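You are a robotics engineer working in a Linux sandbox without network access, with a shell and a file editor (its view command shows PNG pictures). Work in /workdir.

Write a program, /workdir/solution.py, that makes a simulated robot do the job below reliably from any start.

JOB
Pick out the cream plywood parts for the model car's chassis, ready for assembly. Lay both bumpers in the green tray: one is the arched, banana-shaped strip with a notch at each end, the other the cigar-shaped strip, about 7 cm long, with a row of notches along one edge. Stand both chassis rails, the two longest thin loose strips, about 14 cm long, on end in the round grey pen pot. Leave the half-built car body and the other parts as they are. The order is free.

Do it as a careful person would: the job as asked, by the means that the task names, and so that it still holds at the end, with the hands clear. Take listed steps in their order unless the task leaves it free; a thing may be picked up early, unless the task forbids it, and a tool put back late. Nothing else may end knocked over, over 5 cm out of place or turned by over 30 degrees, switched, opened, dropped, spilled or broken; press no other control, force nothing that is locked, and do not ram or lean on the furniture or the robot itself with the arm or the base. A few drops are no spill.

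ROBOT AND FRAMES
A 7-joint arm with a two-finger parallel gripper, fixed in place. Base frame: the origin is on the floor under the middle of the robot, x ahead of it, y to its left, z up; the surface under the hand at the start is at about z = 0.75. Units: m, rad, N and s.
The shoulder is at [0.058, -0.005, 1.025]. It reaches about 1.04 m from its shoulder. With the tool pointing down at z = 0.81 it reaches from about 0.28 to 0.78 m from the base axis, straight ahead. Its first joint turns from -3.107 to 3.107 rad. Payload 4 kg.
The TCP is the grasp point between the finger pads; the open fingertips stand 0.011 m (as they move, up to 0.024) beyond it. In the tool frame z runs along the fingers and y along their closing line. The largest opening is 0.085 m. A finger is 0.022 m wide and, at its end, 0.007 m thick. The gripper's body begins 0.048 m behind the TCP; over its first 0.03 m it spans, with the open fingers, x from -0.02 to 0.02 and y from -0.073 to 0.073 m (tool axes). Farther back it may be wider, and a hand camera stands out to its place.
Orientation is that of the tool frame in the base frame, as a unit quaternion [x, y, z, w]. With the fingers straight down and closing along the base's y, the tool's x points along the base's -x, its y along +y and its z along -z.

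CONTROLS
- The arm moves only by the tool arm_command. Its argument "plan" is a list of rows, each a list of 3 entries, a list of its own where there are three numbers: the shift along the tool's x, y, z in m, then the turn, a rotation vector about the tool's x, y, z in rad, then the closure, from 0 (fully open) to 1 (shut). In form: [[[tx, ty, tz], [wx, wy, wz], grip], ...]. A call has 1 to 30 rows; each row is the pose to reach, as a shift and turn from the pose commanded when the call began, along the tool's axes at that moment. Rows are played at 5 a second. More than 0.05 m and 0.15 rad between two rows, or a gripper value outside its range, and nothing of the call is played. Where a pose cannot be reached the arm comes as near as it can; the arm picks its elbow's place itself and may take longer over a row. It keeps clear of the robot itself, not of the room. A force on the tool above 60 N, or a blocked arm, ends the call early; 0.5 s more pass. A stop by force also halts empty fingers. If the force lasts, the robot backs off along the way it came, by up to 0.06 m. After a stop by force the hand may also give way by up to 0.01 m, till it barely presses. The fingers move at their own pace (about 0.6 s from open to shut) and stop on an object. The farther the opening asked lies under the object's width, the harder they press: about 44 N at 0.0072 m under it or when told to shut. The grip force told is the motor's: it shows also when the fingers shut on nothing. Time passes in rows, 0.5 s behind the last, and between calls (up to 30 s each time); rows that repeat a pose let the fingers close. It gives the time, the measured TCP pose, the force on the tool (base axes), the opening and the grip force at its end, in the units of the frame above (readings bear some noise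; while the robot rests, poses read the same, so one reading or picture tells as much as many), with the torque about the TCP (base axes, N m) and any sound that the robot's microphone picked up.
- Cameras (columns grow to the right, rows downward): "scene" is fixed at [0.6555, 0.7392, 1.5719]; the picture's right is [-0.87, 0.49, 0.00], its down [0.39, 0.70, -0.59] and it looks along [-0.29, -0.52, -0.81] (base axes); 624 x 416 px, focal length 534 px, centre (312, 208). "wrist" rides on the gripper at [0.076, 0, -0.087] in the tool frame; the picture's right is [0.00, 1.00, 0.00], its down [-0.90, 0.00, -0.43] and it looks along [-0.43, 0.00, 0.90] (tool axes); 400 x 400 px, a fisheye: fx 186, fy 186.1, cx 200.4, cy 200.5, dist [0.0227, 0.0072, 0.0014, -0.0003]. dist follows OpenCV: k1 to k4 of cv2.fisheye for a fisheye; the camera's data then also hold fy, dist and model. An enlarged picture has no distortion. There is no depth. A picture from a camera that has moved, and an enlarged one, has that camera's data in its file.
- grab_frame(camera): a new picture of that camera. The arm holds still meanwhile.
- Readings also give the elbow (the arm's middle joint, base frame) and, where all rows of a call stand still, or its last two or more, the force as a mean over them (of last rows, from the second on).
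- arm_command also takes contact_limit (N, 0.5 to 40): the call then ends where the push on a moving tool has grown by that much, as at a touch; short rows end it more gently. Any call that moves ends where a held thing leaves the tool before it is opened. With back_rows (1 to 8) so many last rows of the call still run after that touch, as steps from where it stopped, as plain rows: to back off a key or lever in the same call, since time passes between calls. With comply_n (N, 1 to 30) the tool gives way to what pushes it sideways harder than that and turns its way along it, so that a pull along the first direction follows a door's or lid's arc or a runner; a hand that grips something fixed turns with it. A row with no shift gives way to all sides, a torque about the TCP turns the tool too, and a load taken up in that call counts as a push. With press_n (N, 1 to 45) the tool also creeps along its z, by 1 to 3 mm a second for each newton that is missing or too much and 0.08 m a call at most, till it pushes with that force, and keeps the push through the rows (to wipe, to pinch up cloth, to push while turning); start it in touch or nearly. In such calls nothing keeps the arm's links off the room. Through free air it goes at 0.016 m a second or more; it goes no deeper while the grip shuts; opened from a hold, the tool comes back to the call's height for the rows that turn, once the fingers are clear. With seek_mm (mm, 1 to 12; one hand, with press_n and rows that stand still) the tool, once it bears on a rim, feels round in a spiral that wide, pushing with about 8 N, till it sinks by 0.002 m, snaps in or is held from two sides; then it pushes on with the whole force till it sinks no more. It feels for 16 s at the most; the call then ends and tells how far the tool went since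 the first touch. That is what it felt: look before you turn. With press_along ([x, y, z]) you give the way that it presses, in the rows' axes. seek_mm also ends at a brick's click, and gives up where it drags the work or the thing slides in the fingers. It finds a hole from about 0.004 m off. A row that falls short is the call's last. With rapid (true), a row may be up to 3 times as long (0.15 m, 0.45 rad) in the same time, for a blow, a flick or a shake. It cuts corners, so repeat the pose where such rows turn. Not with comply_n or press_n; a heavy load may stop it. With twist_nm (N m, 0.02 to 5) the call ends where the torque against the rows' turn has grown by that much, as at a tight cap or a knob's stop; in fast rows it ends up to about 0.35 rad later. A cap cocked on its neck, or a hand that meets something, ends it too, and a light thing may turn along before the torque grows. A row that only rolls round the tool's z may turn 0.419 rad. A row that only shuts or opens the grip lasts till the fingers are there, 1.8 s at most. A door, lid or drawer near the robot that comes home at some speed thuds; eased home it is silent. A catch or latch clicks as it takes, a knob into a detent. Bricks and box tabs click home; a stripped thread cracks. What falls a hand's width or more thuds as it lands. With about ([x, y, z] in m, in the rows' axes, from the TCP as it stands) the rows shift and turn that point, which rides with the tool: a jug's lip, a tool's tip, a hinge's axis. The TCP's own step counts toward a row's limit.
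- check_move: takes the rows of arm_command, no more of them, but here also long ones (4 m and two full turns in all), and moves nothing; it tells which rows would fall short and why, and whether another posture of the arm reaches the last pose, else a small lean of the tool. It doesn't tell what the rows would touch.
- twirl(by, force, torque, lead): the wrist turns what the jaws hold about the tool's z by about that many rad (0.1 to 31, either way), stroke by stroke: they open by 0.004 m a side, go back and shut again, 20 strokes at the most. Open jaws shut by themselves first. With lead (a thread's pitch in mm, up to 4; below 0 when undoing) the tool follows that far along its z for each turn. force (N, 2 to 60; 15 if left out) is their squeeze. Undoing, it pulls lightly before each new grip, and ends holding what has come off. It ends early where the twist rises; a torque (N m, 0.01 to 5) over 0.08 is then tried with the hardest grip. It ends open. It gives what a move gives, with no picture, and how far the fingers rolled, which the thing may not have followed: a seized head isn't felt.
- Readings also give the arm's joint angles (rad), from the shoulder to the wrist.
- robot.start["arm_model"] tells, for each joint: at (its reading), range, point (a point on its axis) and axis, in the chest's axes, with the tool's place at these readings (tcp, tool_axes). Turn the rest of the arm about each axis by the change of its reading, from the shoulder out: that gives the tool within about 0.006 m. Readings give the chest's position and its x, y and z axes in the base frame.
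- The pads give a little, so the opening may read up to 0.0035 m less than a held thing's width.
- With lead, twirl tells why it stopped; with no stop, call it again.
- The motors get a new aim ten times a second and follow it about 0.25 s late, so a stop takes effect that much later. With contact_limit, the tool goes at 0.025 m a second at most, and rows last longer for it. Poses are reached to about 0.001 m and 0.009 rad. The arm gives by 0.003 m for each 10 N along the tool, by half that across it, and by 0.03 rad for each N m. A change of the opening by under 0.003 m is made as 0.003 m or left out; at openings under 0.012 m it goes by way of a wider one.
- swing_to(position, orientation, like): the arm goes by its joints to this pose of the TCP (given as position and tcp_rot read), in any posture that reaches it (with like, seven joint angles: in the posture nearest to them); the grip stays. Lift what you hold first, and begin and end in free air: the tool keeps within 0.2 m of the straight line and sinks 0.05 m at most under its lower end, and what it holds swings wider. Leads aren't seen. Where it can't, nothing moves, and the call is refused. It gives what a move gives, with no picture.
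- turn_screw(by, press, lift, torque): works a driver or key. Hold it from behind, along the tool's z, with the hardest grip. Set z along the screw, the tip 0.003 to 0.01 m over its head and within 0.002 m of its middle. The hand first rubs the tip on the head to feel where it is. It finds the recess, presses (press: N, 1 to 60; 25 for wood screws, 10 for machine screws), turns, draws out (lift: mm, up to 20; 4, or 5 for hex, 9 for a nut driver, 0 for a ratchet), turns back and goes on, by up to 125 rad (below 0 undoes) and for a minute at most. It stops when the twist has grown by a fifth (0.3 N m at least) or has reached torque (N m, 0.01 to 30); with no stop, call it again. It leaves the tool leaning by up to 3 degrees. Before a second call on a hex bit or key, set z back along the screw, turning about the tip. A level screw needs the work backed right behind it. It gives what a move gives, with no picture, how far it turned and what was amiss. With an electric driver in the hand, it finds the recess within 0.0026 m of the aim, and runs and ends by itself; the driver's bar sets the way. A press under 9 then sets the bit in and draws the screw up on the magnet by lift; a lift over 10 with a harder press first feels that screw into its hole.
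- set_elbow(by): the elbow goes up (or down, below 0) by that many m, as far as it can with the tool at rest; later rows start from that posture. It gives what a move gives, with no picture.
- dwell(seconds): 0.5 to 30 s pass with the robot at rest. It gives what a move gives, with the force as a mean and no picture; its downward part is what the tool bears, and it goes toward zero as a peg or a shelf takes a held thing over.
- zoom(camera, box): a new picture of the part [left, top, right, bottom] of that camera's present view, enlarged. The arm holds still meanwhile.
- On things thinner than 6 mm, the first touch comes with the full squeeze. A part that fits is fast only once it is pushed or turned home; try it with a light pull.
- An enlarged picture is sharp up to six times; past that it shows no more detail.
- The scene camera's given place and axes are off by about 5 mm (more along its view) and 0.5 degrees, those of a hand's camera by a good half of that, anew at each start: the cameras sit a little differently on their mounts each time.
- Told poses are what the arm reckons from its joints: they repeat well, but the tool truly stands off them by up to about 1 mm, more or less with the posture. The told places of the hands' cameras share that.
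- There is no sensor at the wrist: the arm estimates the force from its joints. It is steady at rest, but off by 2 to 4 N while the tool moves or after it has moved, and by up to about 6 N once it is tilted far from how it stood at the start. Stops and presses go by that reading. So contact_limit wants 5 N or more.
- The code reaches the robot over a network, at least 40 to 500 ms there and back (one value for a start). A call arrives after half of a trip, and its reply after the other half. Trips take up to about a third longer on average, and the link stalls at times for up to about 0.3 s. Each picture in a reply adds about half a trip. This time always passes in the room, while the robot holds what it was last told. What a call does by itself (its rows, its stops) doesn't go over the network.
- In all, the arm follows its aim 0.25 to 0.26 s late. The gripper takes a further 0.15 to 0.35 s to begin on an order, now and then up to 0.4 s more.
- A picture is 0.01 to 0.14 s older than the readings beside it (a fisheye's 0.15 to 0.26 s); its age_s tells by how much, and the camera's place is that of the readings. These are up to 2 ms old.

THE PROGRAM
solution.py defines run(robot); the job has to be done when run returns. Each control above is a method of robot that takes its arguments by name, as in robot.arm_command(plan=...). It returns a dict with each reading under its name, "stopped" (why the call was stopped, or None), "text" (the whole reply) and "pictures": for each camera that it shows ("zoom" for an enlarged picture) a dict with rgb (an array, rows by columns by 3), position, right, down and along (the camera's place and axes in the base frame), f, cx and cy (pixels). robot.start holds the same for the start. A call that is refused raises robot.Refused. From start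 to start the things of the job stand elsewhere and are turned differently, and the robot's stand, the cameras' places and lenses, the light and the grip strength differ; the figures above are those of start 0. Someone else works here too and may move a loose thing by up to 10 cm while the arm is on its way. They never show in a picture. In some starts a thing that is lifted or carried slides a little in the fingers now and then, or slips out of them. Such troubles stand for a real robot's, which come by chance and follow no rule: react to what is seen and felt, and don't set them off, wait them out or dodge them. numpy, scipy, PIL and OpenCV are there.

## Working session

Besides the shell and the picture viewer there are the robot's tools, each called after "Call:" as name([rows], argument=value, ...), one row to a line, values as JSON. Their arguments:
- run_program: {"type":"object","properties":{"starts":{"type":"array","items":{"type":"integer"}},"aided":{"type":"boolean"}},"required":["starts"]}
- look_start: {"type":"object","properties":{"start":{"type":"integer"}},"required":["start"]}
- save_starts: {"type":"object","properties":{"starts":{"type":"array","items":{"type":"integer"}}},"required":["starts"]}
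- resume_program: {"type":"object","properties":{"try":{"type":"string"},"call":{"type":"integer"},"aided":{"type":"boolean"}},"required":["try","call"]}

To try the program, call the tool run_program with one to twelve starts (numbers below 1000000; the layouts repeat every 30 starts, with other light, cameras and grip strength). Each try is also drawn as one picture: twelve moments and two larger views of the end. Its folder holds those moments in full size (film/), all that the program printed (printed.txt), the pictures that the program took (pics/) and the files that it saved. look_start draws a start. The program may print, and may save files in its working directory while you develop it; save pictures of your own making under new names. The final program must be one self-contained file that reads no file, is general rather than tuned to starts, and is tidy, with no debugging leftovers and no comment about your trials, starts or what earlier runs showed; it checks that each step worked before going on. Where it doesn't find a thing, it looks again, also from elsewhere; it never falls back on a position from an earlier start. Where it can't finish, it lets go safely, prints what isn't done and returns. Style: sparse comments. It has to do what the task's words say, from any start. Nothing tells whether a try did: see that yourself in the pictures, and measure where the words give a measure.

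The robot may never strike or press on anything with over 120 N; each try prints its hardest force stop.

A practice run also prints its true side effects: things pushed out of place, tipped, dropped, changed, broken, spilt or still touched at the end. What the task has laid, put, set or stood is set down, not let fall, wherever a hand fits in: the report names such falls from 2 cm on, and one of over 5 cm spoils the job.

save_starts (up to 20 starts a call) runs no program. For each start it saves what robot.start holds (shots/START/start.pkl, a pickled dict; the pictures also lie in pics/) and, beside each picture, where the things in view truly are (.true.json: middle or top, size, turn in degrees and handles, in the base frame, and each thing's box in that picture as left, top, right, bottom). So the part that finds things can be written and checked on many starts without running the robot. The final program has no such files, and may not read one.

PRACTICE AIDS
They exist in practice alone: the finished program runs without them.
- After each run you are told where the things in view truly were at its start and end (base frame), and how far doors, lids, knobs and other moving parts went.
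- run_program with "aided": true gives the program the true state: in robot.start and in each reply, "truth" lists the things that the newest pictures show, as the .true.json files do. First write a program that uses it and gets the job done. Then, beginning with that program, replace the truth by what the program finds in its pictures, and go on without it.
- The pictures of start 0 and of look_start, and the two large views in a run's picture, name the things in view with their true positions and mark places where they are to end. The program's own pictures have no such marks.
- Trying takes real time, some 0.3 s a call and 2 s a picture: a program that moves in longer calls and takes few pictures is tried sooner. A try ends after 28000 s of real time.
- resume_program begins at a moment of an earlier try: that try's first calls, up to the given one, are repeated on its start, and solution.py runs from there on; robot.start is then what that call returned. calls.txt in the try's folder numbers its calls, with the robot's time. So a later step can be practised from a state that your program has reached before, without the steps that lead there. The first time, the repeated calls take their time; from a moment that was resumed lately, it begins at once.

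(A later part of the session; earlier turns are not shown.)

View /workdir/runs/005_start0/film.png

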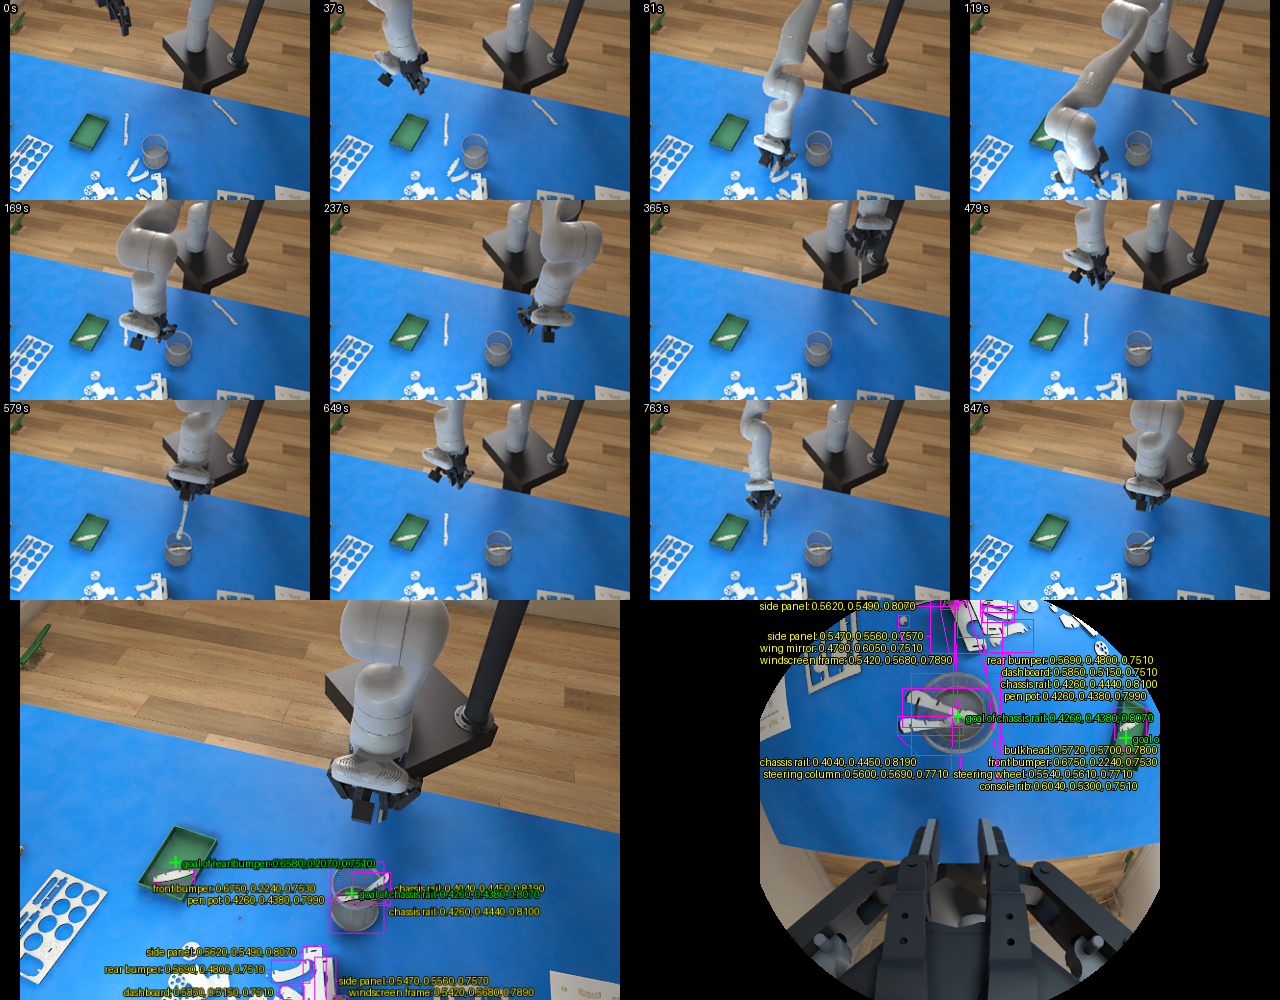

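```bash
cd /workdir; cat > dev/showlog.py <<'E'
import pickle,sys,numpy as np
log=pickle.load(open(sys.argv[1]+'/log.pkl','rb'))
for n in map(int,sys.argv[2:]):
    name,kw,r=log[n]
    print('#',n,name,{k:(v if k!='plan' else (len(v),np.round(v[-1][0],4).tolist(),np.round(v[-1][1],3).tolist(),v[-1][2])) for k,v in kw.items()})
    print(r['text'].split('truth')[0][:900] if isinstance(r,dict) else r)
E
python3 dev/showlog.py runs/005_start0 27 28 29 30 43 44 54 55 72 73; python3 - <<'E'
import pickle
log=pickle.load(open('/workdir/runs/005_start0/log.pkl','rb'))
for n in range(0,40):
    name,kw,r=log[n]
    if isinstance(r,dict) and 'truth' in r:
        t=r['truth']
        if n==0: print(str(t)[:1500])
        print(n,name,r.get('t'),[ (x.get('name'),x.get('middle')) for x in (t if isinstance(t,list) else sum(t.values(),[])) if 'pot' in x.get('name','')])
E
```

```text
# 27 arm_command {'plan': (3, [0.0022, 0.0, 0.0249], [0.0, 0.0, 0.0], 0.7105882308062386)}
t: 55.7
position: [0.5839, 0.4087, 0.7803]
tcp_rot: [0.954, 0.296, -0.039, 0.015]
ft_force: [1.9, 0.6, -0.6]
wrist_torque: [-0.18, 0.24, -0.12]
finger_gap: 0.0237
grasp_force: 0.0
joint angles: [0.639, 1.19, -0.075, 0.684, 0.07, 1.354, -0.087]
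elbow: [0.3771, 0.228, 1.182]
joints allow a turn about the tool's z of: [3.142, -3.316]
chest position: [0.0, 0.0001, 1.0247]
chest axes: [[1.0, 0.0, 0.0], [0.0, 1.0, 0.0], [0.0, 0.0, 1.0]]
# 28 arm_command {'plan': (11, [0.0009, 0.0, 0.01], [0.0, 0.0, 0.0], 0.7105882308062386), 'contact_limit': 5}
t: 58.3
position: [0.5838, 0.4087, 0.7747]
tcp_rot: [0.954, 0.296, -0.039, 0.014]
ft_force: [1.4, -0.5, 0.5]
wrist_torque: [0.0, 0.16, -0.05]
finger_gap: 0.0237
grasp_force: 0.0
joint angles: [0.639, 1.197, -0.075, 0.686, 0.07, 1.344, -0.086]
elbow: [0.3781, 0.2291, 1.1791]
joints allow a turn about the tool's z of: [3.142, -3.316]
chest position: [0.0, 0.0001, 1.0247]
chest axes: [[1.0, 0.0, 0.0], [0.0, 1.0, 0.0], [0.0, 0.0, 1.0]]
stopped in row 10: the force on the tool changed by as much as was asked; the commanded pose now lies on the row's line, as far along as the tool got
# 29 arm_command {'plan': (1, [0.0, 0.0, 0.0], [0.0, 0.0, 0.0], 1.0)}
t: 59.9
position: [0.5845, 0.4094, 0.7774]
tcp_rot: [0.954, 0.295, -0.04, 0.012]
ft_force: [1.0, -0.6, 1.6]
mean force: [1.3, -0.55, 1.34]
wrist_torque: [0.09, 0.05, -0.06]
finger_gap: 0.0
grasp_force: 33.6
joint angles: [0.635, 1.197, -0.077, 0.677, 0.066, 1.353, -0.084]
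elbow: [0.3781, 0.2281, 1.1791]
joints allow a turn about the tool's z of: [3.142, -3.316]
chest position: [-0.0001, 0.0001, 1.0247]
chest axes: [[1.0, 0.0, 0.0001], [0.0, 1.0, 0.0], [-0.0001, 0.0, 1.0]]
# 30 arm_command {'plan': (1, [0.0, 0.0, 0.0], [0.0, 0.0, 0.0], 0.7105882308062386)}
t: 61.1
position: [0.5847, 0.4091, 0.7772]
tcp_rot: [0.955, 0.295, -0.04, 0.012]
ft_force: [1.7, -0.4, 2.7]
mean force: [1.49, -0.5, 2.51]
wrist_torque: [0.09, 0.14, -0.12]
finger_gap: 0.0248
grasp_force: 0.1
joint angles: [0.635, 1.197, -0.077, 0.677, 0.066, 1.351, -0.084]
elbow: [0.3781, 0.2281, 1.1791]
joints allow a turn about the tool's z of: [3.142, -3.316]
chest position: [-0.0001, -0.0, 1.0247]
chest axes: [[1.0, 0.0, 0.0001], [0.0, 1.0, 0.0001], [-0.0001, -0.0001, 1.0]]
# 43 arm_command {'plan': (11, [-0.0031, 0.0, 0.0095], [0.0, 0.0, 0.0], 0.7130588200513055), 'contact_limit': 5}
t: 80.7
position: [0.5669, 0.4065, 0.776]
tcp_rot: [0.938, 0.309, 0.148, -0.05]
ft_force: [0.2, -1.7, 1.9]
wrist_torque: [0.14, 0.11, 0.13]
finger_gap: 0.0248
grasp_force: 0.1
joint angles: [0.644, 0.895, -0.063, 1.443, 0.127, 0.492, -0.141]
elbow: [0.3261, 0.1928, 1.2881]
joints allow a turn about the tool's z of: [3.84, -3.84]
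chest position: [-0.0001, -0.0, 1.0247]
chest axes: [[1.0, 0.0, 0.0001], [0.0, 1.0, 0.0001], [-0.0001, -0.0001, 1.0]]
# 44 arm_command {'plan': (1, [0.0, 0.0, 0.0], [0.0, 0.0, 0.0], 1.0)}
t: 81.9
position: [0.5675, 0.4065, 0.7764]
tcp_rot: [0.938, 0.309, 0.15, -0.05]
ft_force: [1.4, -1.3, 2.9]
mean force: [1.0, -1.49, 2.6]
wrist_torque: [0.08, 0.11, 0.13]
finger_gap: 0.0161
grasp_force: 44.2
joint angles: [0.644, 0.895, -0.063, 1.443, 0.127, 0.49, -0.141]
elbow: [0.3261, 0.1928, 1.2881]
joints allow a turn about the tool's z of: [3.84, -3.84]
chest position: [-0.0001, -0.0, 1.0247]
chest axes: [[1.0, 0.0, 0.0001], [0.0, 1.0, 0.0001], [-0.0001, -0.0001, 1.0]]
# 54 arm_command {'plan': (11, [-0.0031, 0.0, 0.0095], [0.0, 0.0, 0.0], 1.0), 'contact_limit': 5}
t: 94.2
position: [0.6699, 0.2258, 0.7783]
tcp_rot: [0.98, -0.12, 0.154, 0.019]
ft_force: [-0.6, -0.3, 6.0]
wrist_torque: [0.03, 0.06, -0.02]
finger_gap: 0.0161
grasp_force: 43.5
joint angles: [0.595, 0.934, 0.278, 1.363, -0.04, 0.621, -0.668]
elbow: [0.3439, 0.185, 1.2738]
joints allow a turn about the tool's z of: [3.142, -4.538]
chest position: [0.0, 0.0001, 1.0247]
chest axes: [[1.0, 0.0, 0.0], [0.0, 1.0, 0.0], [0.0, 0.0, 1.0]]
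stopped in row 11: the force on the tool changed by as much as was asked; the commanded pose now lies on the row's line, as far along as the tool got
# 55 arm_command {'plan': (1, [0.0, 0.0, 0.0], [0.0, 0.0, 0.0], 0.7164705882352942)}
t: 95.6
position: [0.6698, 0.2258, 0.7781]
tcp_rot: [0.98, -0.12, 0.154, 0.02]
ft_force: [1.8, 0.0, -0.2]
mean force: [1.7, 0.05, 0.11]
wrist_torque: [0.01, 0.09, -0.03]
finger_gap: 0.0248
grasp_force: 0.1
joint angles: [0.595, 0.934, 0.278, 1.365, -0.04, 0.621, -0.668]
elbow: [0.3439, 0.185, 1.2738]
joints allow a turn about the tool's z of: [3.142, -4.538]
chest position: [0.0, 0.0001, 1.0247]
chest axes: [[1.0, 0.0, 0.0], [0.0, 1.0, 0.0], [0.0, 0.0, 1.0]]
# 72 arm_command {'plan': (11, [0.0009, 0.0, 0.01], [0.0, 0.0, 0.0], 0.6588235294117647), 'contact_limit': 5}
t: 123.8
position: [0.5878, 0.4445, 0.7745]
tcp_rot: [0.999, -0.01, -0.044, -0.001]
ft_force: [-0.1, -0.1, 0.1]
wrist_torque: [0.03, -0.01, -0.05]
finger_gap: 0.0288
grasp_force: 0.4
joint angles: [0.686, 1.274, 0.061, 0.503, -0.115, 1.433, -0.667]
elbow: [0.375, 0.2509, 1.1469]
joints allow a turn about the tool's z of: [2.443, -3.84]
chest position: [0.0, 0.0001, 1.0247]
chest axes: [[1.0, 0.0, 0.0], [0.0, 1.0, 0.0], [0.0, 0.0, 1.0]]
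stopped in row 10: the force on the tool changed by as much as was asked; the commanded pose now lies on the row's line, as far along as the tool got
# 73 arm_command {'plan': (1, [0.0, 0.0, 0.0], [0.0, 0.0, 0.0], 1.0)}
t: 125.2
position: [0.5887, 0.4442, 0.7768]
tcp_rot: [0.999, -0.01, -0.042, -0.001]
ft_force: [0.7, -0.2, 1.7]
mean force: [0.46, -0.24, 1.15]
wrist_torque: [0.01, -0.07, -0.05]
finger_gap: 0.0
grasp_force: 35.2
joint angles: [0.686, 1.271, 0.061, 0.503, -0.115, 1.433, -0.668]
elbow: [0.3751, 0.2498, 1.1489]
joints allow a turn about the tool's z of: [2.443, -3.84]
chest position: [-0.0001, -0.0, 1.0247]
chest axes: [[1.0, 0.0, 0.0001], [0.0, 1.0, 0.0001], [-0.0001, -0.0001, 1.0]]
[{'name': 'front bumper', 'centre': [0.577, 0.403, 0.751], 'size': [0.071, 0.016, 0.003], 'yaw': 33.0, 'tilt': 0, 'foot_top_z': [0.75, 0.753]}, {'name': 'parts tray', 'top': [0.658, 0.207, 0.751], 'size': [0.124, 0.084], 'yaw': 40.0}, {'name': 'rear bumper', 'centre': [0.571, 0.444, 0.751], 'size': [0.063, 0.021, 0.003], 'yaw': -4.0, 'tilt': 0, 'foot_top_z': [0.75, 0.753]}, {'name': 'chassis rail', 'centre': [0.535, 0.259, 0.751], 'size': [0.137, 0.013, 0.003], 'yaw': 64.0, 'tilt': 0, 'foot_top_z': [0.75, 0.753]}, {'name': 'pen pot', 'centre': [0.497, 0.411, 0.799], 'size': [0.08, 0.08, 0.098], 'yaw': -54.0, 'tilt': 0, 'foot_top_z': [0.75, 0.848]}, {'name': 'chassis rail', 'centre': [0.177, 0.374, 0.751], 'size': [0.137, 0.013, 0.003], 'yaw': -85.0, 'tilt': 0, 'foot_top_z': [0.75, 0.753]}, {'name': 'parts tray', 'centre': [0.658, 0.207, 0.758], 'size': [0.13, 0.09, 0.016], 'yaw': 40.0, 'tilt': 0, 'foot_top_z': [0.75, 0.766]}]
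0 start 0.0 [('pen pot', None)]
1 grab_frame None [('pen pot', None)]
2 zoom None [('pen pot', None)]
3 zoom None [('pen pot', None)]
4 zoom None [('pen pot', None)]
5 zoom None [('pen pot', None)]
6 swing_to 32.2 [('pen pot', None)]
7 arm_command 33.3 [('pen pot', None)]
8 arm_command 34.1 [('pen pot', None)]
9 zoom None [('pen pot', None)]
10 arm_command 35.9 [('pen pot', None)]
11 zoom None [('pen pot', None)]
12 grab_frame None [('pen pot', None)]
13 zoom None [('pen pot', None)]
14 arm_command 40.0 [('pen pot', None)]
15 grab_frame None [('pen pot', None)]
16 zoom None [('pen pot', None)]
17 arm_command 42.4 [('pen pot', None)]
18 grab_frame None [('pen pot', None)]
19 zoom None [('pen pot', None)]
20 check_move None [('pen pot', None)]
21 arm_command 49.0 [('pen pot', None)]
22 arm_command 51.2 [('pen pot', None)]
23 grab_frame None [('pen pot', None)]
24 arm_command 53.5 [('pen pot', None)]
25 zoom None [('pen pot', None)]
26 arm_command 54.5 [('pen pot', None)]
27 arm_command 55.7 [('pen pot', None)]
28 arm_command 58.3 [('pen pot', None)]
29 arm_command 59.9 [('pen pot', None)]
30 arm_command 61.1 [('pen pot', None)]
31 arm_command 63.1 [('pen pot', None)]
32 arm_command 64.8 [('pen pot', None)]
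33 grab_frame None [('pen pot', None)]
34 zoom None [('pen pot', None)]
35 check_move None [('pen pot', None)]
36 arm_command 71.2 [('pen pot', None)]
37 arm_command 73.1 [('pen pot', None)]
38 grab_frame None [('pen pot', None)]
39 arm_command 75.4 [('pen pot', None)]
```

```bash
cd /workdir; cut -c1-200 runs/005_start0/printed.txt | grep -v "find_parts\|find_tray\|zoom {'camera': 'scene'" | sed -n '175,520p' | grep -v "find_pot -> .*, 0\.[0-9]*\] " | cut -c1-170 | sed -n '60,260p'
```

```text
   #183 arm_command rows=6 t=341.5 p=[0.5742, 0.1852, 1.0045] F=[1.4, 0.8, -1.1] gap=0.0099 q=[0.24, 0.61, -0.2, 1.15, 0.12, 1.39, -0.12]  
   #184 grab_frame {'camera': 'wrist'}
 find_pot -> [[0.4256, 0.4393], 1.4953] (0.3s)
   #185 arm_command rows=9 t=344.7 p=[0.3729, 0.3854, 1.0054] F=[2.3, 0.7, -1.7] gap=0.0099 q=[0.67, 0.51, -0.36, 1.35, 0.18, 1.32, -0.24]  
   #186 grab_frame {'camera': 'wrist'}
   #187 arm_command rows=8 t=347.6 p=[0.3165, 0.1343, 1.005] F=[1.3, 0.9, -1.4] gap=0.0099 q=[0.27, 0.02, -0.21, 1.98, 0.0, 1.14, -0.08]  
   #188 grab_frame {'camera': 'wrist'}
 find_pot -> [[0.4267, 0.4359], 1.2663] (0.3s)
   #189 arm_command rows=8 t=351.3 p=[0.3741, 0.3815, 1.0058] F=[1.2, -0.1, -1.7] gap=0.0099 q=[0.65, 0.5, -0.37, 1.36, 0.18, 1.31, -0.24]  
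   #190 grab_frame {'camera': 'wrist'}
 find_pot -> [[0.4278, 0.4406], 1.0776] (0.3s)
   #191 arm_command rows=4 t=353.5 p=[0.4849, 0.3603, 1.0051] F=[2.5, 0.6, -2.3] gap=0.0099 q=[0.55, 0.65, -0.3, 1.1, 0.18, 1.42, -0.18]  
   #192 grab_frame {'camera': 'wrist'}
 find_pot -> [[0.4289, 0.4397], 2.3176] (0.3s)
   #193 arm_command rows=4 t=356.5 p=[0.3766, 0.385, 1.0043] F=[1.8, -0.2, -0.6] gap=0.0099 q=[0.64, 0.52, -0.4, 1.35, 0.19, 1.31, -0.24]  
   #194 grab_frame {'camera': 'wrist'}
 find_pot -> [[0.4269, 0.4394], 1.0042] (0.3s)
   #195 arm_command rows=4 t=358.8 p=[0.3417, 0.4977, 1.0046] F=[1.1, -0.9, -1.2] gap=0.0099 q=[0.87, 0.7, -0.41, 1.03, 0.26, 1.46, -0.25]  
   #196 grab_frame {'camera': 'wrist'}
 find_pot -> [[0.4276, 0.4404], 1.8761] (0.4s)
   #197 arm_command rows=4 t=361.8 p=[0.3747, 0.3861, 1.0045] F=[1.3, 2.1, -1.7] gap=0.0099 q=[0.65, 0.51, -0.39, 1.35, 0.19, 1.31, -0.24]  
   #198 grab_frame {'camera': 'wrist'}
   #199 arm_command rows=7 t=364.5 p=[0.1852, 0.2902, 1.0047] F=[2.0, 0.7, -0.6] gap=0.0099 q=[0.67, 0.1, -0.53, 1.92, 0.05, 1.14, -0.22]  
   #200 grab_frame {'camera': 'wrist'}
 find_pot -> [[0.4207, 0.4404], 1.4652] (0.3s)
   #201 arm_command rows=6 t=367.9 p=[0.3682, 0.3856, 1.0054] F=[1.1, 0.9, -2.0] gap=0.0099 q=[0.66, 0.51, -0.39, 1.36, 0.19, 1.31, -0.24]  
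   #202 grab_frame {'camera': 'wrist'}
 find_pot -> [[0.4278, 0.4405], 1.0611] (0.3s)
   #203 arm_command rows=9 t=371.1 p=[0.1616, 0.5821, 1.0055] F=[2.5, 0.0, -0.1] gap=0.0099 q=[1.21, 0.77, -0.47, 0.92, 0.32, 1.52, -0.27]  
   #204 grab_frame {'camera': 'wrist'}
 find_pot -> [[0.4238, 0.4427], 1.4567] (0.3s)
   #205 arm_command rows=9 t=375.0 p=[0.3707, 0.3887, 1.0044] F=[0.5, 0.3, -0.4] gap=0.0099 q=[0.65, 0.52, -0.4, 1.35, 0.2, 1.31, -0.25]  
   #206 grab_frame {'camera': 'wrist'}
 find_pot -> [[0.4276, 0.4401], 1.0161] (0.3s)
chassis rail: the pot was not found; trying again
   #207 arm_command rows=1 t=377.4 p=[0.3714, 0.388, 1.035] F=[1.1, 1.2, 0.3] gap=0.0099 q=[0.65, 0.5, -0.4, 1.28, 0.19, 1.4, -0.24]  
 route -> [<Pose [0.3713, 0.3878, 1.035] [46.2, 0.0, 0.0]>, <Pose [0.5626, 0.312, 0.8064] [-116.1, 20.0, 0.0]>, <Pose [0.5626, 0.312, 0.8064] [-116.1, 20.0, 0.0]>] (0.0s)
   #208 arm_command rows=24 t=382.9 p=[0.5231, 0.3275, 0.854] F=[1.0, -0.2, -0.2] gap=0.0099 q=[0.86, 0.9, 0.27, 1.13, 0.02, 1.28, -2.12]  
   #209 arm_command rows=7 t=384.9 p=[0.5625, 0.3118, 0.8056] F=[0.7, 1.1, -1.5] gap=0.0099 q=[0.74, 1.17, 0.36, 0.73, -0.15, 1.58, -2.55]  
   #210 arm_command rows=2 t=385.9 p=[0.5624, 0.3124, 0.7861] F=[1.1, 0.7, -1.2] gap=0.0099 q=[0.75, 1.19, 0.36, 0.74, -0.15, 1.54, -2.55]  
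   #211 arm_command rows=14 t=389.5 p=[0.5625, 0.3119, 0.7765] F=[1.6, 0.0, 0.1] gap=0.0099 q=[0.75, 1.2, 0.36, 0.75, -0.16, 1.52, -2.55] STOP stopped in row 14: the forc
 touch -> 0.0001 (0.0s)
   #212 arm_command rows=1 t=390.7 p=[0.5625, 0.3119, 0.7765] F=[1.6, 0.0, -0.2] gap=0.0196 q=[0.75, 1.2, 0.36, 0.75, -0.16, 1.52, -2.55]  
   #213 arm_command rows=6 t=392.7 p=[0.5624, 0.311, 0.9556] F=[1.1, -0.3, -1.2] gap=0.0196 q=[0.71, 1.07, 0.38, 0.45, -0.14, 1.94, -2.53]  
   #214 arm_command rows=24 t=398.1 p=[0.2501, 0.3148, 0.9552] F=[1.8, 1.1, -0.8] gap=0.0196 q=[0.92, 0.21, -0.18, 1.94, 0.13, 0.93, -0.83]  
   #215 arm_command rows=8 t=400.3 p=[0.1457, 0.3163, 0.9553] F=[3.2, 0.6, -1.0] gap=0.0196 q=[0.96, 0.18, -0.4, 1.99, 0.08, 0.98, -0.26]  
   #216 grab_frame {'camera': 'wrist'}
   #217 zoom {'camera': 'wrist', 'box': [135, 54, 270, 188]}
 find -> [<chassi c=[0.178, 0.3765, 0.7537] yaw=-85.1 pitch=0.0 s=0.974>, view] (4.6s)
   #218 check every row is in reach
 choose_grasp -> Grasp(along=-0.057, facing=1, tilt=np.float64(0.5235987755982988), lean=np.float64(0.0)) (0.7s)
   #219 arm_command rows=1 t=407.1 p=[0.1463, 0.316, 0.9558] F=[2.8, 0.9, -0.9] gap=0.0248 q=[0.96, 0.18, -0.4, 1.99, 0.08, 0.98, -0.26]  
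   #220 arm_command rows=24 t=412.6 p=[0.1697, 0.4243, 0.9555] F=[1.1, -1.0, -0.5] gap=0.0248 q=[1.5, 0.68, 0.06, 1.28, 0.18, 1.59, -2.67]  
   #221 arm_command rows=5 t=414.2 p=[0.173, 0.4383, 0.8876] F=[1.2, -1.0, -1.1] gap=0.0248 q=[1.46, 0.87, 0.12, 1.17, 0.05, 1.61, -2.85]  
   #222 grab_frame {'camera': 'wrist'}
   #223 arm_command rows=4 t=416.4 p=[0.1728, 0.4376, 0.8067] F=[0.9, 0.3, -1.9] gap=0.0248 q=[1.46, 0.97, 0.13, 1.24, 0.04, 1.44, -2.87]  
   #224 zoom {'camera': 'wrist', 'box': [104, 87, 296, 278]}
   #225 arm_command rows=1 t=417.6 p=[0.1715, 0.4334, 0.8095] F=[1.8, 0.0, -1.9] gap=0.0248 q=[1.47, 0.96, 0.13, 1.26, 0.04, 1.43, -2.87]  
   #226 arm_command rows=3 t=418.9 p=[0.1716, 0.4331, 0.7838] F=[2.0, -0.8, 0.2] gap=0.0248 q=[1.47, 1.0, 0.13, 1.26, 0.03, 1.39, -2.87]  
   #227 arm_command rows=11 t=422.0 p=[0.1718, 0.4336, 0.7761] F=[1.4, -0.8, 1.1] gap=0.0248 q=[1.47, 1.01, 0.13, 1.27, 0.03, 1.37, -2.87] STOP stopped in row 11: the for
 touch -> -0.0028 (0.0s)
   #228 arm_command rows=1 t=423.2 p=[0.1717, 0.4337, 0.7764] F=[1.1, 0.4, 1.4] gap=0.0129 q=[1.47, 1.01, 0.13, 1.27, 0.03, 1.37, -2.87]  
   #229 arm_command rows=4 t=424.7 p=[0.1713, 0.4327, 0.8064] F=[0.4, 0.3, -2.6] gap=0.0129 q=[1.47, 0.96, 0.14, 1.26, 0.03, 1.42, -2.86]  
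   #230 zoom {'camera': 'wrist', 'box': [83, 62, 317, 296]}
 fit_held -> <chassi c=[0.1765, 0.3702, 0.7855] yaw=-85.0 pitch=-0.3 s=0.803> (0.5s)
 route -> [<Pose [0.1717, 0.433, 0.8861] [-85.1, 30.0, 0.0]>, <Pose [0.4312, 0.4577, 1.0108] [-73.8, -45.7, 0.0]>, <Pose [0.4312, 0.4577, 1.0108] [-73.8, -45.7, 0.0]>] (0
   #231 check every row is in reach
   #232 arm_command rows=20 t=430.4 p=[0.4311, 0.4571, 1.0104] F=[2.2, 1.0, -1.5] gap=0.0129 q=[0.33, 0.58, -0.29, 1.52, -0.77, 0.96, -1.42]  
   #233 zoom {'camera': 'wrist', 'box': [84, 62, 316, 294]}
 fit_held -> <chassi c=[0.4295, 0.4614, 0.9464] yaw=-74.1 pitch=-75.4 s=0.568> (0.6s)
   #234 grab_frame {'camera': 'wrist'}
 find_pot -> [[0.4261, 0.435], 2.2860] (0.3s)
 route -> [<Pose [0.4312, 0.4577, 1.0108] [-73.8, -45.7, 0.0]>, <Pose [0.4336, 0.4499, 1.0108] [-74.4, -45.7, 0.0]>, <Pose [0.4336, 0.4499, 1.0108] [-74.4, -45.7, 0.0]>] 
   #235 check every row is in reach
   #236 arm_command rows=1 t=433.1 p=[0.4336, 0.4495, 1.0104] F=[0.7, 1.0, -1.9] gap=0.0129 q=[0.31, 0.58, -0.29, 1.53, -0.77, 0.96, -1.41]  
   #237 arm_command rows=10 t=435.7 p=[0.4331, 0.4491, 0.8952] F=[1.2, 0.6, -0.9] gap=0.0129 q=[0.28, 0.76, -0.34, 1.66, -0.87, 0.74, -1.16]  
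   #238 arm_command rows=19 t=439.5 p=[0.4335, 0.4503, 0.8847] F=[1.0, 0.8, -0.5] gap=0.0129 q=[0.28, 0.78, -0.35, 1.66, -0.87, 0.72, -1.13] STOP stopped in row 16: the f
 touch -> -0.0011 (0.0s)
   #239 arm_command rows=1 t=440.8 p=[0.4339, 0.4489, 0.8845] F=[1.4, 2.0, -0.4] gap=0.026 q=[0.28, 0.78, -0.35, 1.66, -0.87, 0.72, -1.13]  
   #240 arm_command rows=5 t=442.4 p=[0.4437, 0.4145, 0.9193] F=[1.6, 1.1, -0.4] gap=0.026 q=[0.22, 0.7, -0.32, 1.67, -0.84, 0.83, -1.16]  
   #241 arm_command rows=2 t=443.5 p=[0.443, 0.4147, 0.9551] F=[1.5, 1.6, -1.5] gap=0.026 q=[0.23, 0.64, -0.31, 1.63, -0.81, 0.9, -1.24]  
   #242 arm_command rows=23 t=448.7 p=[0.3731, 0.3803, 0.9549] F=[1.6, 0.1, -0.2] gap=0.026 q=[0.62, 0.55, -0.42, 1.47, 0.24, 1.18, -0.28]  
   #243 grab_frame {'camera': 'wrist'}
 find_pot -> [[0.426, 0.4403], 1.8434] (0.3s)
   #244 zoom {'camera': 'wrist', 'box': [110, 26, 279, 195]}
 find_standing -> [[[0.442, 0.4083, 0.753], [0.4064, 0.482, 0.8629]], [[0.422, 0.4723, 0.753], [0.4147, 0.4749, 0.8898]]] (0.1s)
   #245 arm_command rows=9 t=452.4 p=[0.3744, 0.0822, 0.9544] F=[1.9, -0.8, -0.6] gap=0.026 q=[0.06, 0.16, -0.21, 2.01, 0.04, 0.97, -0.07]  
   #246 grab_frame {'camera': 'wrist'}
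   #247 arm_command rows=4 t=454.4 p=[0.3744, 0.0822, 1.0782] F=[2.6, -0.1, -1.8] gap=0.026 q=[0.05, 0.04, -0.2, 1.71, 0.01, 1.38, -0.04]  
   #248 grab_frame {'camera': 'scene'}
 find_pot -> [[0.4247, 0.4463], 2.0397] (0.3s)
   #253 arm_command rows=7 t=478.6 p=[0.4659, 0.2353, 0.9547] F=[0.2, -0.7, -0.5] gap=0.026 q=[0.3, 0.49, -0.34, 1.56, 0.18, 1.13, -0.21]  
   #254 grab_frame {'camera': 'wrist'}
 find_pot -> [[0.4254, 0.4409], 1.9741] (0.4s)
   #255 zoom {'camera': 'wrist', 'box': [138, 49, 272, 184]}
 find -> [<chassi c=[0.5374, 0.26, 0.7535] yaw=64.2 pitch=0.0 s=0.976>, view] (25.4s)
   #256 check every row is in reach
 choose_grasp -> Grasp(along=0.061, facing=-1, tilt=np.float64(0.3490658503988659), lean=np.float64(0.0)) (1.5s)
   #257 arm_command rows=1 t=485.8 p=[0.4656, 0.2349, 0.9546] F=[0.1, -0.7, -1.7] gap=0.0221 q=[0.3, 0.48, -0.34, 1.56, 0.18, 1.12, -0.21]  
   #258 arm_command rows=24 t=491.4 p=[0.5582, 0.3091, 0.9546] F=[1.3, 0.8, -1.3] gap=0.0221 q=[0.74, 0.97, 0.3, 0.66, -0.02, 1.77, -2.37]  
   #259 arm_command rows=4 t=492.9 p=[0.5661, 0.3151, 0.8865] F=[1.3, -0.3, -1.0] gap=0.0221 q=[0.72, 1.11, 0.32, 0.59, -0.09, 1.77, -2.56]  
   #260 grab_frame {'camera': 'wrist'}
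   #261 arm_command rows=4 t=495.0 p=[0.5652, 0.3144, 0.8063] F=[1.7, 0.0, -0.9] gap=0.0221 q=[0.73, 1.17, 0.31, 0.71, -0.1, 1.58, -2.57]  
   #262 zoom {'camera': 'wrist', 'box': [100, 64, 302, 267]}
   #263 arm_command rows=1 t=496.2 p=[0.562, 0.311, 0.806] F=[0.3, -1.0, -0.5] gap=0.0221 q=[0.73, 1.16, 0.31, 0.75, -0.1, 1.56, -2.57]  
   #264 arm_command rows=3 t=497.4 p=[0.5624, 0.3111, 0.7804] F=[2.0, -0.2, -0.5] gap=0.0221 q=[0.73, 1.19, 0.31, 0.76, -0.11, 1.52, -2.57]  
   #265 arm_command rows=11 t=500.0 p=[0.5628, 0.3111, 0.7765] F=[1.6, -0.2, 0.4] gap=0.0221 q=[0.73, 1.19, 0.31, 0.76, -0.11, 1.51, -2.57] STOP stopped in row 10: the fo
 touch -> -0.0000 (0.0s)
   #266 arm_command rows=1 t=501.2 p=[0.5629, 0.3112, 0.7766] F=[1.5, 0.5, -0.1] gap=0.0099 q=[0.73, 1.19, 0.31, 0.76, -0.11, 1.51, -2.57]  
   #267 arm_command rows=4 t=502.6 p=[0.5621, 0.3113, 0.8069] F=[1.4, 0.3, -3.4] gap=0.0099 q=[0.73, 1.16, 0.31, 0.75, -0.1, 1.56, -2.56]  
   #268 zoom {'camera': 'wrist', 'box': [82, 43, 322, 283]}
 fit_held -> <chassi c=[0.5337, 0.2552, 0.7839] yaw=64.4 pitch=-0.4 s=0.851> (0.5s)
 route -> [<Pose [0.5624, 0.3117, 0.8065] [-115.8, 20.0, 0.0]>, <Pose [0.4121, 0.4365, 1.0364] [-29.0, -56.5, 0.0]>, <Pose [0.4121, 0.4365, 1.0364] [-29.0, -56.5, 0.0]>] 
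   #269 check every row is in reach
   #270 arm_command rows=23 t=508.8 p=[0.412, 0.4357, 1.0362] F=[1.8, -0.6, -2.1] gap=0.0099 q=[0.34, 1.01, -0.46, 0.78, -0.52, 1.81, -1.22]  
   #271 zoom {'camera': 'wrist', 'box': [81, 41, 321, 281]}
 fit_held -> <chassi c=[0.4012, 0.4404, 0.9531] yaw=153.7 pitch=81.7 s=0.435> (0.6s)
   #272 grab_frame {'camera': 'wrist'}
   #273 arm_command rows=17 t=514.5 p=[0.3724, 0.386, 1.0045] F=[0.0, -1.2, -1.5] gap=0.0099 q=[0.57, 0.53, -0.53, 1.35, 0.26, 1.32, -0.3]  
   #274 grab_frame {'camera': 'wrist'}
   #275 arm_command rows=9 t=518.1 p=[0.3748, 0.082, 1.0046] F=[1.5, 0.7, -0.6] gap=0.0099 q=[-0.01, 0.11, -0.29, 1.89, 0.03, 1.15, -0.07]  
   #276 grab_frame {'camera': 'wrist'}
   #277 arm_command rows=3 t=520.2 p=[0.3742, 0.0825, 1.0787] F=[1.0, 0.4, -1.3] gap=0.0099 q=[-0.02, 0.05, -0.28, 1.71, 0.01, 1.39, -0.05]  
   #278 grab_frame {'camera': 'scene'}
 find_pot -> [[0.4247, 0.4464], 2.0579] (0.4s)
   #283 arm_command rows=10 t=548.2 p=[0.3721, 0.3913, 1.0046] F=[-0.3, -0.5, -0.8] gap=0.0099 q=[0.57, 0.55, -0.55, 1.34, 0.29, 1.33, -0.32]  
   #284 grab_frame {'camera': 'wrist'}
   #285 arm_command rows=14 t=552.5 p=[0.6032, -0.0129, 1.0043] F=[1.0, 0.9, -1.1] gap=0.0099 q=[-0.17, 0.61, -0.26, 1.16, 0.15, 1.4, -0.1]  
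   #286 grab_frame {'camera': 'wrist'}
   #287 arm_command rows=6 t=555.5 p=[0.5749, 0.1831, 1.0039] F=[2.6, 0.1, -1.5] gap=0.0099 q=[0.15, 0.63, -0.38, 1.14, 0.23, 1.4, -0.19]  
   #288 grab_frame {'camera': 'wrist'}
 find_pot -> [[0.4266, 0.4379], 1.5233] (0.6s)
   #289 arm_command rows=9 t=559.0 p=[0.3733, 0.3832, 1.0052] F=[2.2, 0.1, -1.2] gap=0.0099 q=[0.57, 0.53, -0.53, 1.36, 0.26, 1.32, -0.3]  
   #290 grab_frame {'camera': 'wrist'}
   #291 arm_command rows=8 t=562.4 p=[0.3162, 0.1326, 1.0052] F=[2.1, 1.1, -2.4] gap=0.0099 q=[0.1, 0.02, -0.38, 1.98, 0.01, 1.14, -0.08]  
   #292 grab_frame {'camera': 'wrist'}
 find_pot -> [[0.4271, 0.4363], 1.0871] (0.3s)
   #293 arm_command rows=9 t=565.6 p=[0.4849, 0.3608, 1.0045] F=[1.4, -0.3, -2.0] gap=0.0099 q=[0.49, 0.68, -0.45, 1.09, 0.27, 1.44, -0.24]  
   #294 grab_frame {'camera': 'wrist'}
 find_pot -> [[0.429, 0.4402], 1.9828] (0.3s)
   #295 arm_command rows=4 t=567.8 p=[0.3758, 0.3844, 1.0051] F=[1.5, 1.0, -1.5] gap=0.0099 q=[0.57, 0.53, -0.51, 1.35, 0.26, 1.32, -0.29]  
   #296 grab_frame {'camera': 'wrist'}
   #297 arm_command rows=4 t=570.1 p=[0.3418, 0.4973, 1.0053] F=[1.2, -0.6, -0.6] gap=0.0099 q=[0.82, 0.72, -0.53, 1.02, 0.35, 1.48, -0.3]  
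   #298 grab_frame {'camera': 'wrist'}
 find_pot -> [[0.4275, 0.4389], 1.8470] (0.4s)
   #299 arm_command rows=4 t=572.4 p=[0.3742, 0.3835, 1.0046] F=[1.4, 0.2, -1.2] gap=0.0099 q=[0.57, 0.53, -0.52, 1.35, 0.26, 1.33, -0.3]  
   #300 grab_frame {'camera': 'wrist'}
   #301 arm_command rows=7 t=576.1 p=[0.1863, 0.2899, 1.0051] F=[1.6, -0.4, -2.2] gap=0.0099 q=[0.55, 0.11, -0.67, 1.91, 0.07, 1.14, -0.24]  
   #302 grab_frame {'camera': 'wrist'}
 find_pot -> [[0.426, 0.4407], 1.4699] (0.4s)
   #303 arm_command rows=7 t=578.9 p=[0.3732, 0.3867, 1.0042] F=[-0.6, 0.4, -0.6] gap=0.0099 q=[0.58, 0.54, -0.53, 1.34, 0.27, 1.34, -0.3]  
   #304 grab_frame {'camera': 'wrist'}
   #305 arm_command rows=9 t=582.9 p=[0.1618, 0.5814, 1.0055] F=[1.4, -0.4, -1.7] gap=0.0099 q=[1.16, 0.78, -0.59, 0.92, 0.4, 1.53, -0.32]  
   #306 grab_frame {'camera': 'wrist'}
 find_pot -> [[0.4288, 0.4395], 1.3862] (0.6s)
   #307 arm_command rows=9 t=586.4 p=[0.3756, 0.3842, 1.005] F=[0.7, 2.2, -1.0] gap=0.0099 q=[0.57, 0.54, -0.52, 1.35, 0.26, 1.32, -0.3]  
   #308 grab_frame {'camera': 'wrist'}
chassis rail: the pot was not found; trying again
   #309 arm_command rows=1 t=588.8 p=[0.3758, 0.3847, 1.0345] F=[1.1, -0.1, -0.8] gap=0.0099 q=[0.57, 0.52, -0.53, 1.28, 0.25, 1.41, -0.28]  
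 route -> [<Pose [0.3758, 0.3851, 1.035] [45.7, 0.0, 0.0]>, <Pose [0.5624, 0.3117, 0.8065] [-115.8, 20.0, 0.0]>, <Pose [0.5624, 0.3117, 0.8065] [-115.8, 20.0, 0.0]>] (0.0
   #310 arm_command rows=24 t=594.3 p=[0.5235, 0.3261, 0.8534] F=[1.0, -0.7, -0.5] gap=0.0099 q=[0.8, 0.89, 0.15, 1.13, 0.12, 1.27, -2.18]  
   #311 arm_command rows=7 t=597.0 p=[0.5626, 0.3106, 0.8065] F=[2.0, 0.0, -1.0] gap=0.0099 q=[0.71, 1.15, 0.25, 0.74, -0.05, 1.56, -2.58]  
   #312 arm_command rows=2 t=598.1 p=[0.5622, 0.3117, 0.7866] F=[1.0, 0.0, -0.2] gap=0.0099 q=[0.71, 1.18, 0.25, 0.76, -0.06, 1.52, -2.59]  
   #313 arm_command rows=14 t=601.9 p=[0.5625, 0.3116, 0.7764] F=[1.6, -0.4, 0.6] gap=0.0099 q=[0.71, 1.19, 0.25, 0.76, -0.06, 1.51, -2.59] STOP stopped in row 14: the fo
 touch -> -0.0001 (0.0s)
   #314 arm_command rows=1 t=603.1 p=[0.5626, 0.3116, 0.7764] F=[1.7, -0.3, -0.1] gap=0.0196 q=[0.71, 1.19, 0.25, 0.76, -0.06, 1.51, -2.59]  
   #315 arm_command rows=6 t=605.0 p=[0.5624, 0.311, 0.955] F=[-0.1, 1.1, -1.8] gap=0.0196 q=[0.69, 1.07, 0.28, 0.45, -0.05, 1.93, -2.55]  
   #316 arm_command rows=23 t=610.2 p=[0.374, 0.0825, 0.9551] F=[2.4, 1.2, -2.7] gap=0.0196 q=[0.14, 0.16, -0.13, 2.01, 0.03, 0.98, -0.07]  
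   #317 grab_frame {'camera': 'wrist'}
   #318 arm_command rows=4 t=612.4 p=[0.3744, 0.083, 1.0786] F=[1.6, 1.0, -1.6] gap=0.0196 q=[0.13, 0.04, -0.13, 1.71, 0.01, 1.39, -0.05]  
   #319 grab_frame {'camera': 'scene'}
 find_pot -> [[0.4248, 0.4463], 2.0643] (0.4s)
   #324 arm_command rows=7 t=641.8 p=[0.4653, 0.2333, 0.9546] F=[1.4, 0.5, 0.5] gap=0.0196 q=[0.36, 0.47, -0.23, 1.56, 0.11, 1.12, -0.15]  
   #325 grab_frame {'camera': 'wrist'}
 find_pot -> [[0.4272, 0.439], 1.9485] (0.4s)
   #326 zoom {'camera': 'wrist', 'box': [139, 47, 274, 182]}
 find -> [<chassi c=[0.5384, 0.2598, 0.7534] yaw=64.7 pitch=0.0 s=0.976>, view] (30.5s)
   #327 check every row is in reach
 choose_grasp -> Grasp(along=-0.057, facing=1, tilt=np.float64(0.3490658503988659), lean=np.float64(0.0)) (2.1s)
   #328 arm_command rows=1 t=650.4 p=[0.4658, 0.2341, 0.9549] F=[0.8, -0.2, -0.4] gap=0.0248 q=[0.36, 0.47, -0.23, 1.56, 0.11, 1.12, -0.15]  
   #329 arm_command rows=10 t=653.0 p=[0.5125, 0.2066, 0.8858] F=[-0.3, 0.5, -0.1] gap=0.0248 q=[-0.1, 0.56, -0.52, 1.84, 0.03, 0.57, 0.78]  
   #330 grab_frame {'camera': 'wrist'}
 find_pot -> [[0.4237, 0.4411], 2.1043] (0.5s)
   #331 arm_command rows=4 t=655.4 p=[0.5127, 0.2063, 0.8058] F=[1.7, 2.0, -0.7] gap=0.0248 q=[-0.04, 0.7, -0.45, 1.91, 0.08, 0.35, 0.78]  
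   #332 zoom {'camera': 'wrist', 'box': [99, 65, 302, 269]}
   #333 arm_command rows=1 t=656.6 p=[0.5117, 0.2071, 0.806] F=[2.2, 2.4, -0.9] gap=0.0248 q=[-0.04, 0.7, -0.45, 1.92, 0.08, 0.35, 0.77]  
   #334 arm_command rows=3 t=657.8 p=[0.5108, 0.2073, 0.78] F=[1.3, 0.1, -1.0] gap=0.0248 q=[-0.02, 0.75, -0.43, 1.93, 0.09, 0.28, 0.78]  
   #335 arm_command rows=11 t=660.3 p=[0.5114, 0.2071, 0.7761] F=[1.7, -0.1, -0.4] gap=0.0248 q=[-0.02, 0.76, -0.42, 1.93, 0.1, 0.27, 0.77] STOP stopped in row 9: the for
 touch -> -0.0003 (0.0s)
   #336 arm_command rows=1 t=661.5 p=[0.5115, 0.2072, 0.7764] F=[1.7, 0.8, -0.1] gap=0.0129 q=[-0.02, 0.76, -0.42, 1.93, 0.1, 0.27, 0.77]  
   #337 arm_command rows=4 t=663.0 p=[0.5115, 0.2065, 0.8063] F=[1.2, 0.3, -1.4] gap=0.0129 q=[-0.04, 0.7, -0.45, 1.92, 0.08, 0.34, 0.77]  
   #338 zoom {'camera': 'wrist', 'box': [80, 47, 320, 287]}
 fit_held -> <chassi c=[0.5366, 0.2603, 0.7837] yaw=65.0 pitch=0.5 s=0.922> (0.7s)
 route -> [<Pose [0.5117, 0.2079, 0.8061] [64.6, 20.0, 0.0]>, <Pose [0.4096, 0.4339, 1.0328] [-73.8, -56.7, 0.0]>, <Pose [0.4096, 0.4339, 1.0328] [-73.8, -56.7, 0.0]>] (0
   #339 check every row is in reach
   #340 arm_command rows=24 t=669.6 p=[0.4279, 0.3928, 0.9923] F=[2.0, 0.9, -1.7] gap=0.0129 q=[0.46, 0.7, 0.04, 1.3, -0.74, 1.46, -1.07]  
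   #341 arm_command rows=6 t=671.4 p=[0.4096, 0.4332, 1.0333] F=[1.1, 0.8, -0.1] gap=0.0129 q=[0.4, 0.52, -0.01, 1.69, -1.14, 1.14, -1.07]  
   #342 zoom {'camera': 'wrist', 'box': [79, 45, 319, 285]}
 fit_held -> <chassi c=[0.4083, 0.4387, 0.9757] yaw=-72.5 pitch=-72.4 s=0.440> (0.7s)
   #343 grab_frame {'camera': 'wrist'}
   #344 arm_command rows=24 t=678.8 p=[0.3706, 0.3859, 1.0056] F=[2.6, 1.0, -1.0] gap=0.0129 q=[0.82, 0.48, -0.11, 1.36, 0.05, 1.3, -0.13]  
```

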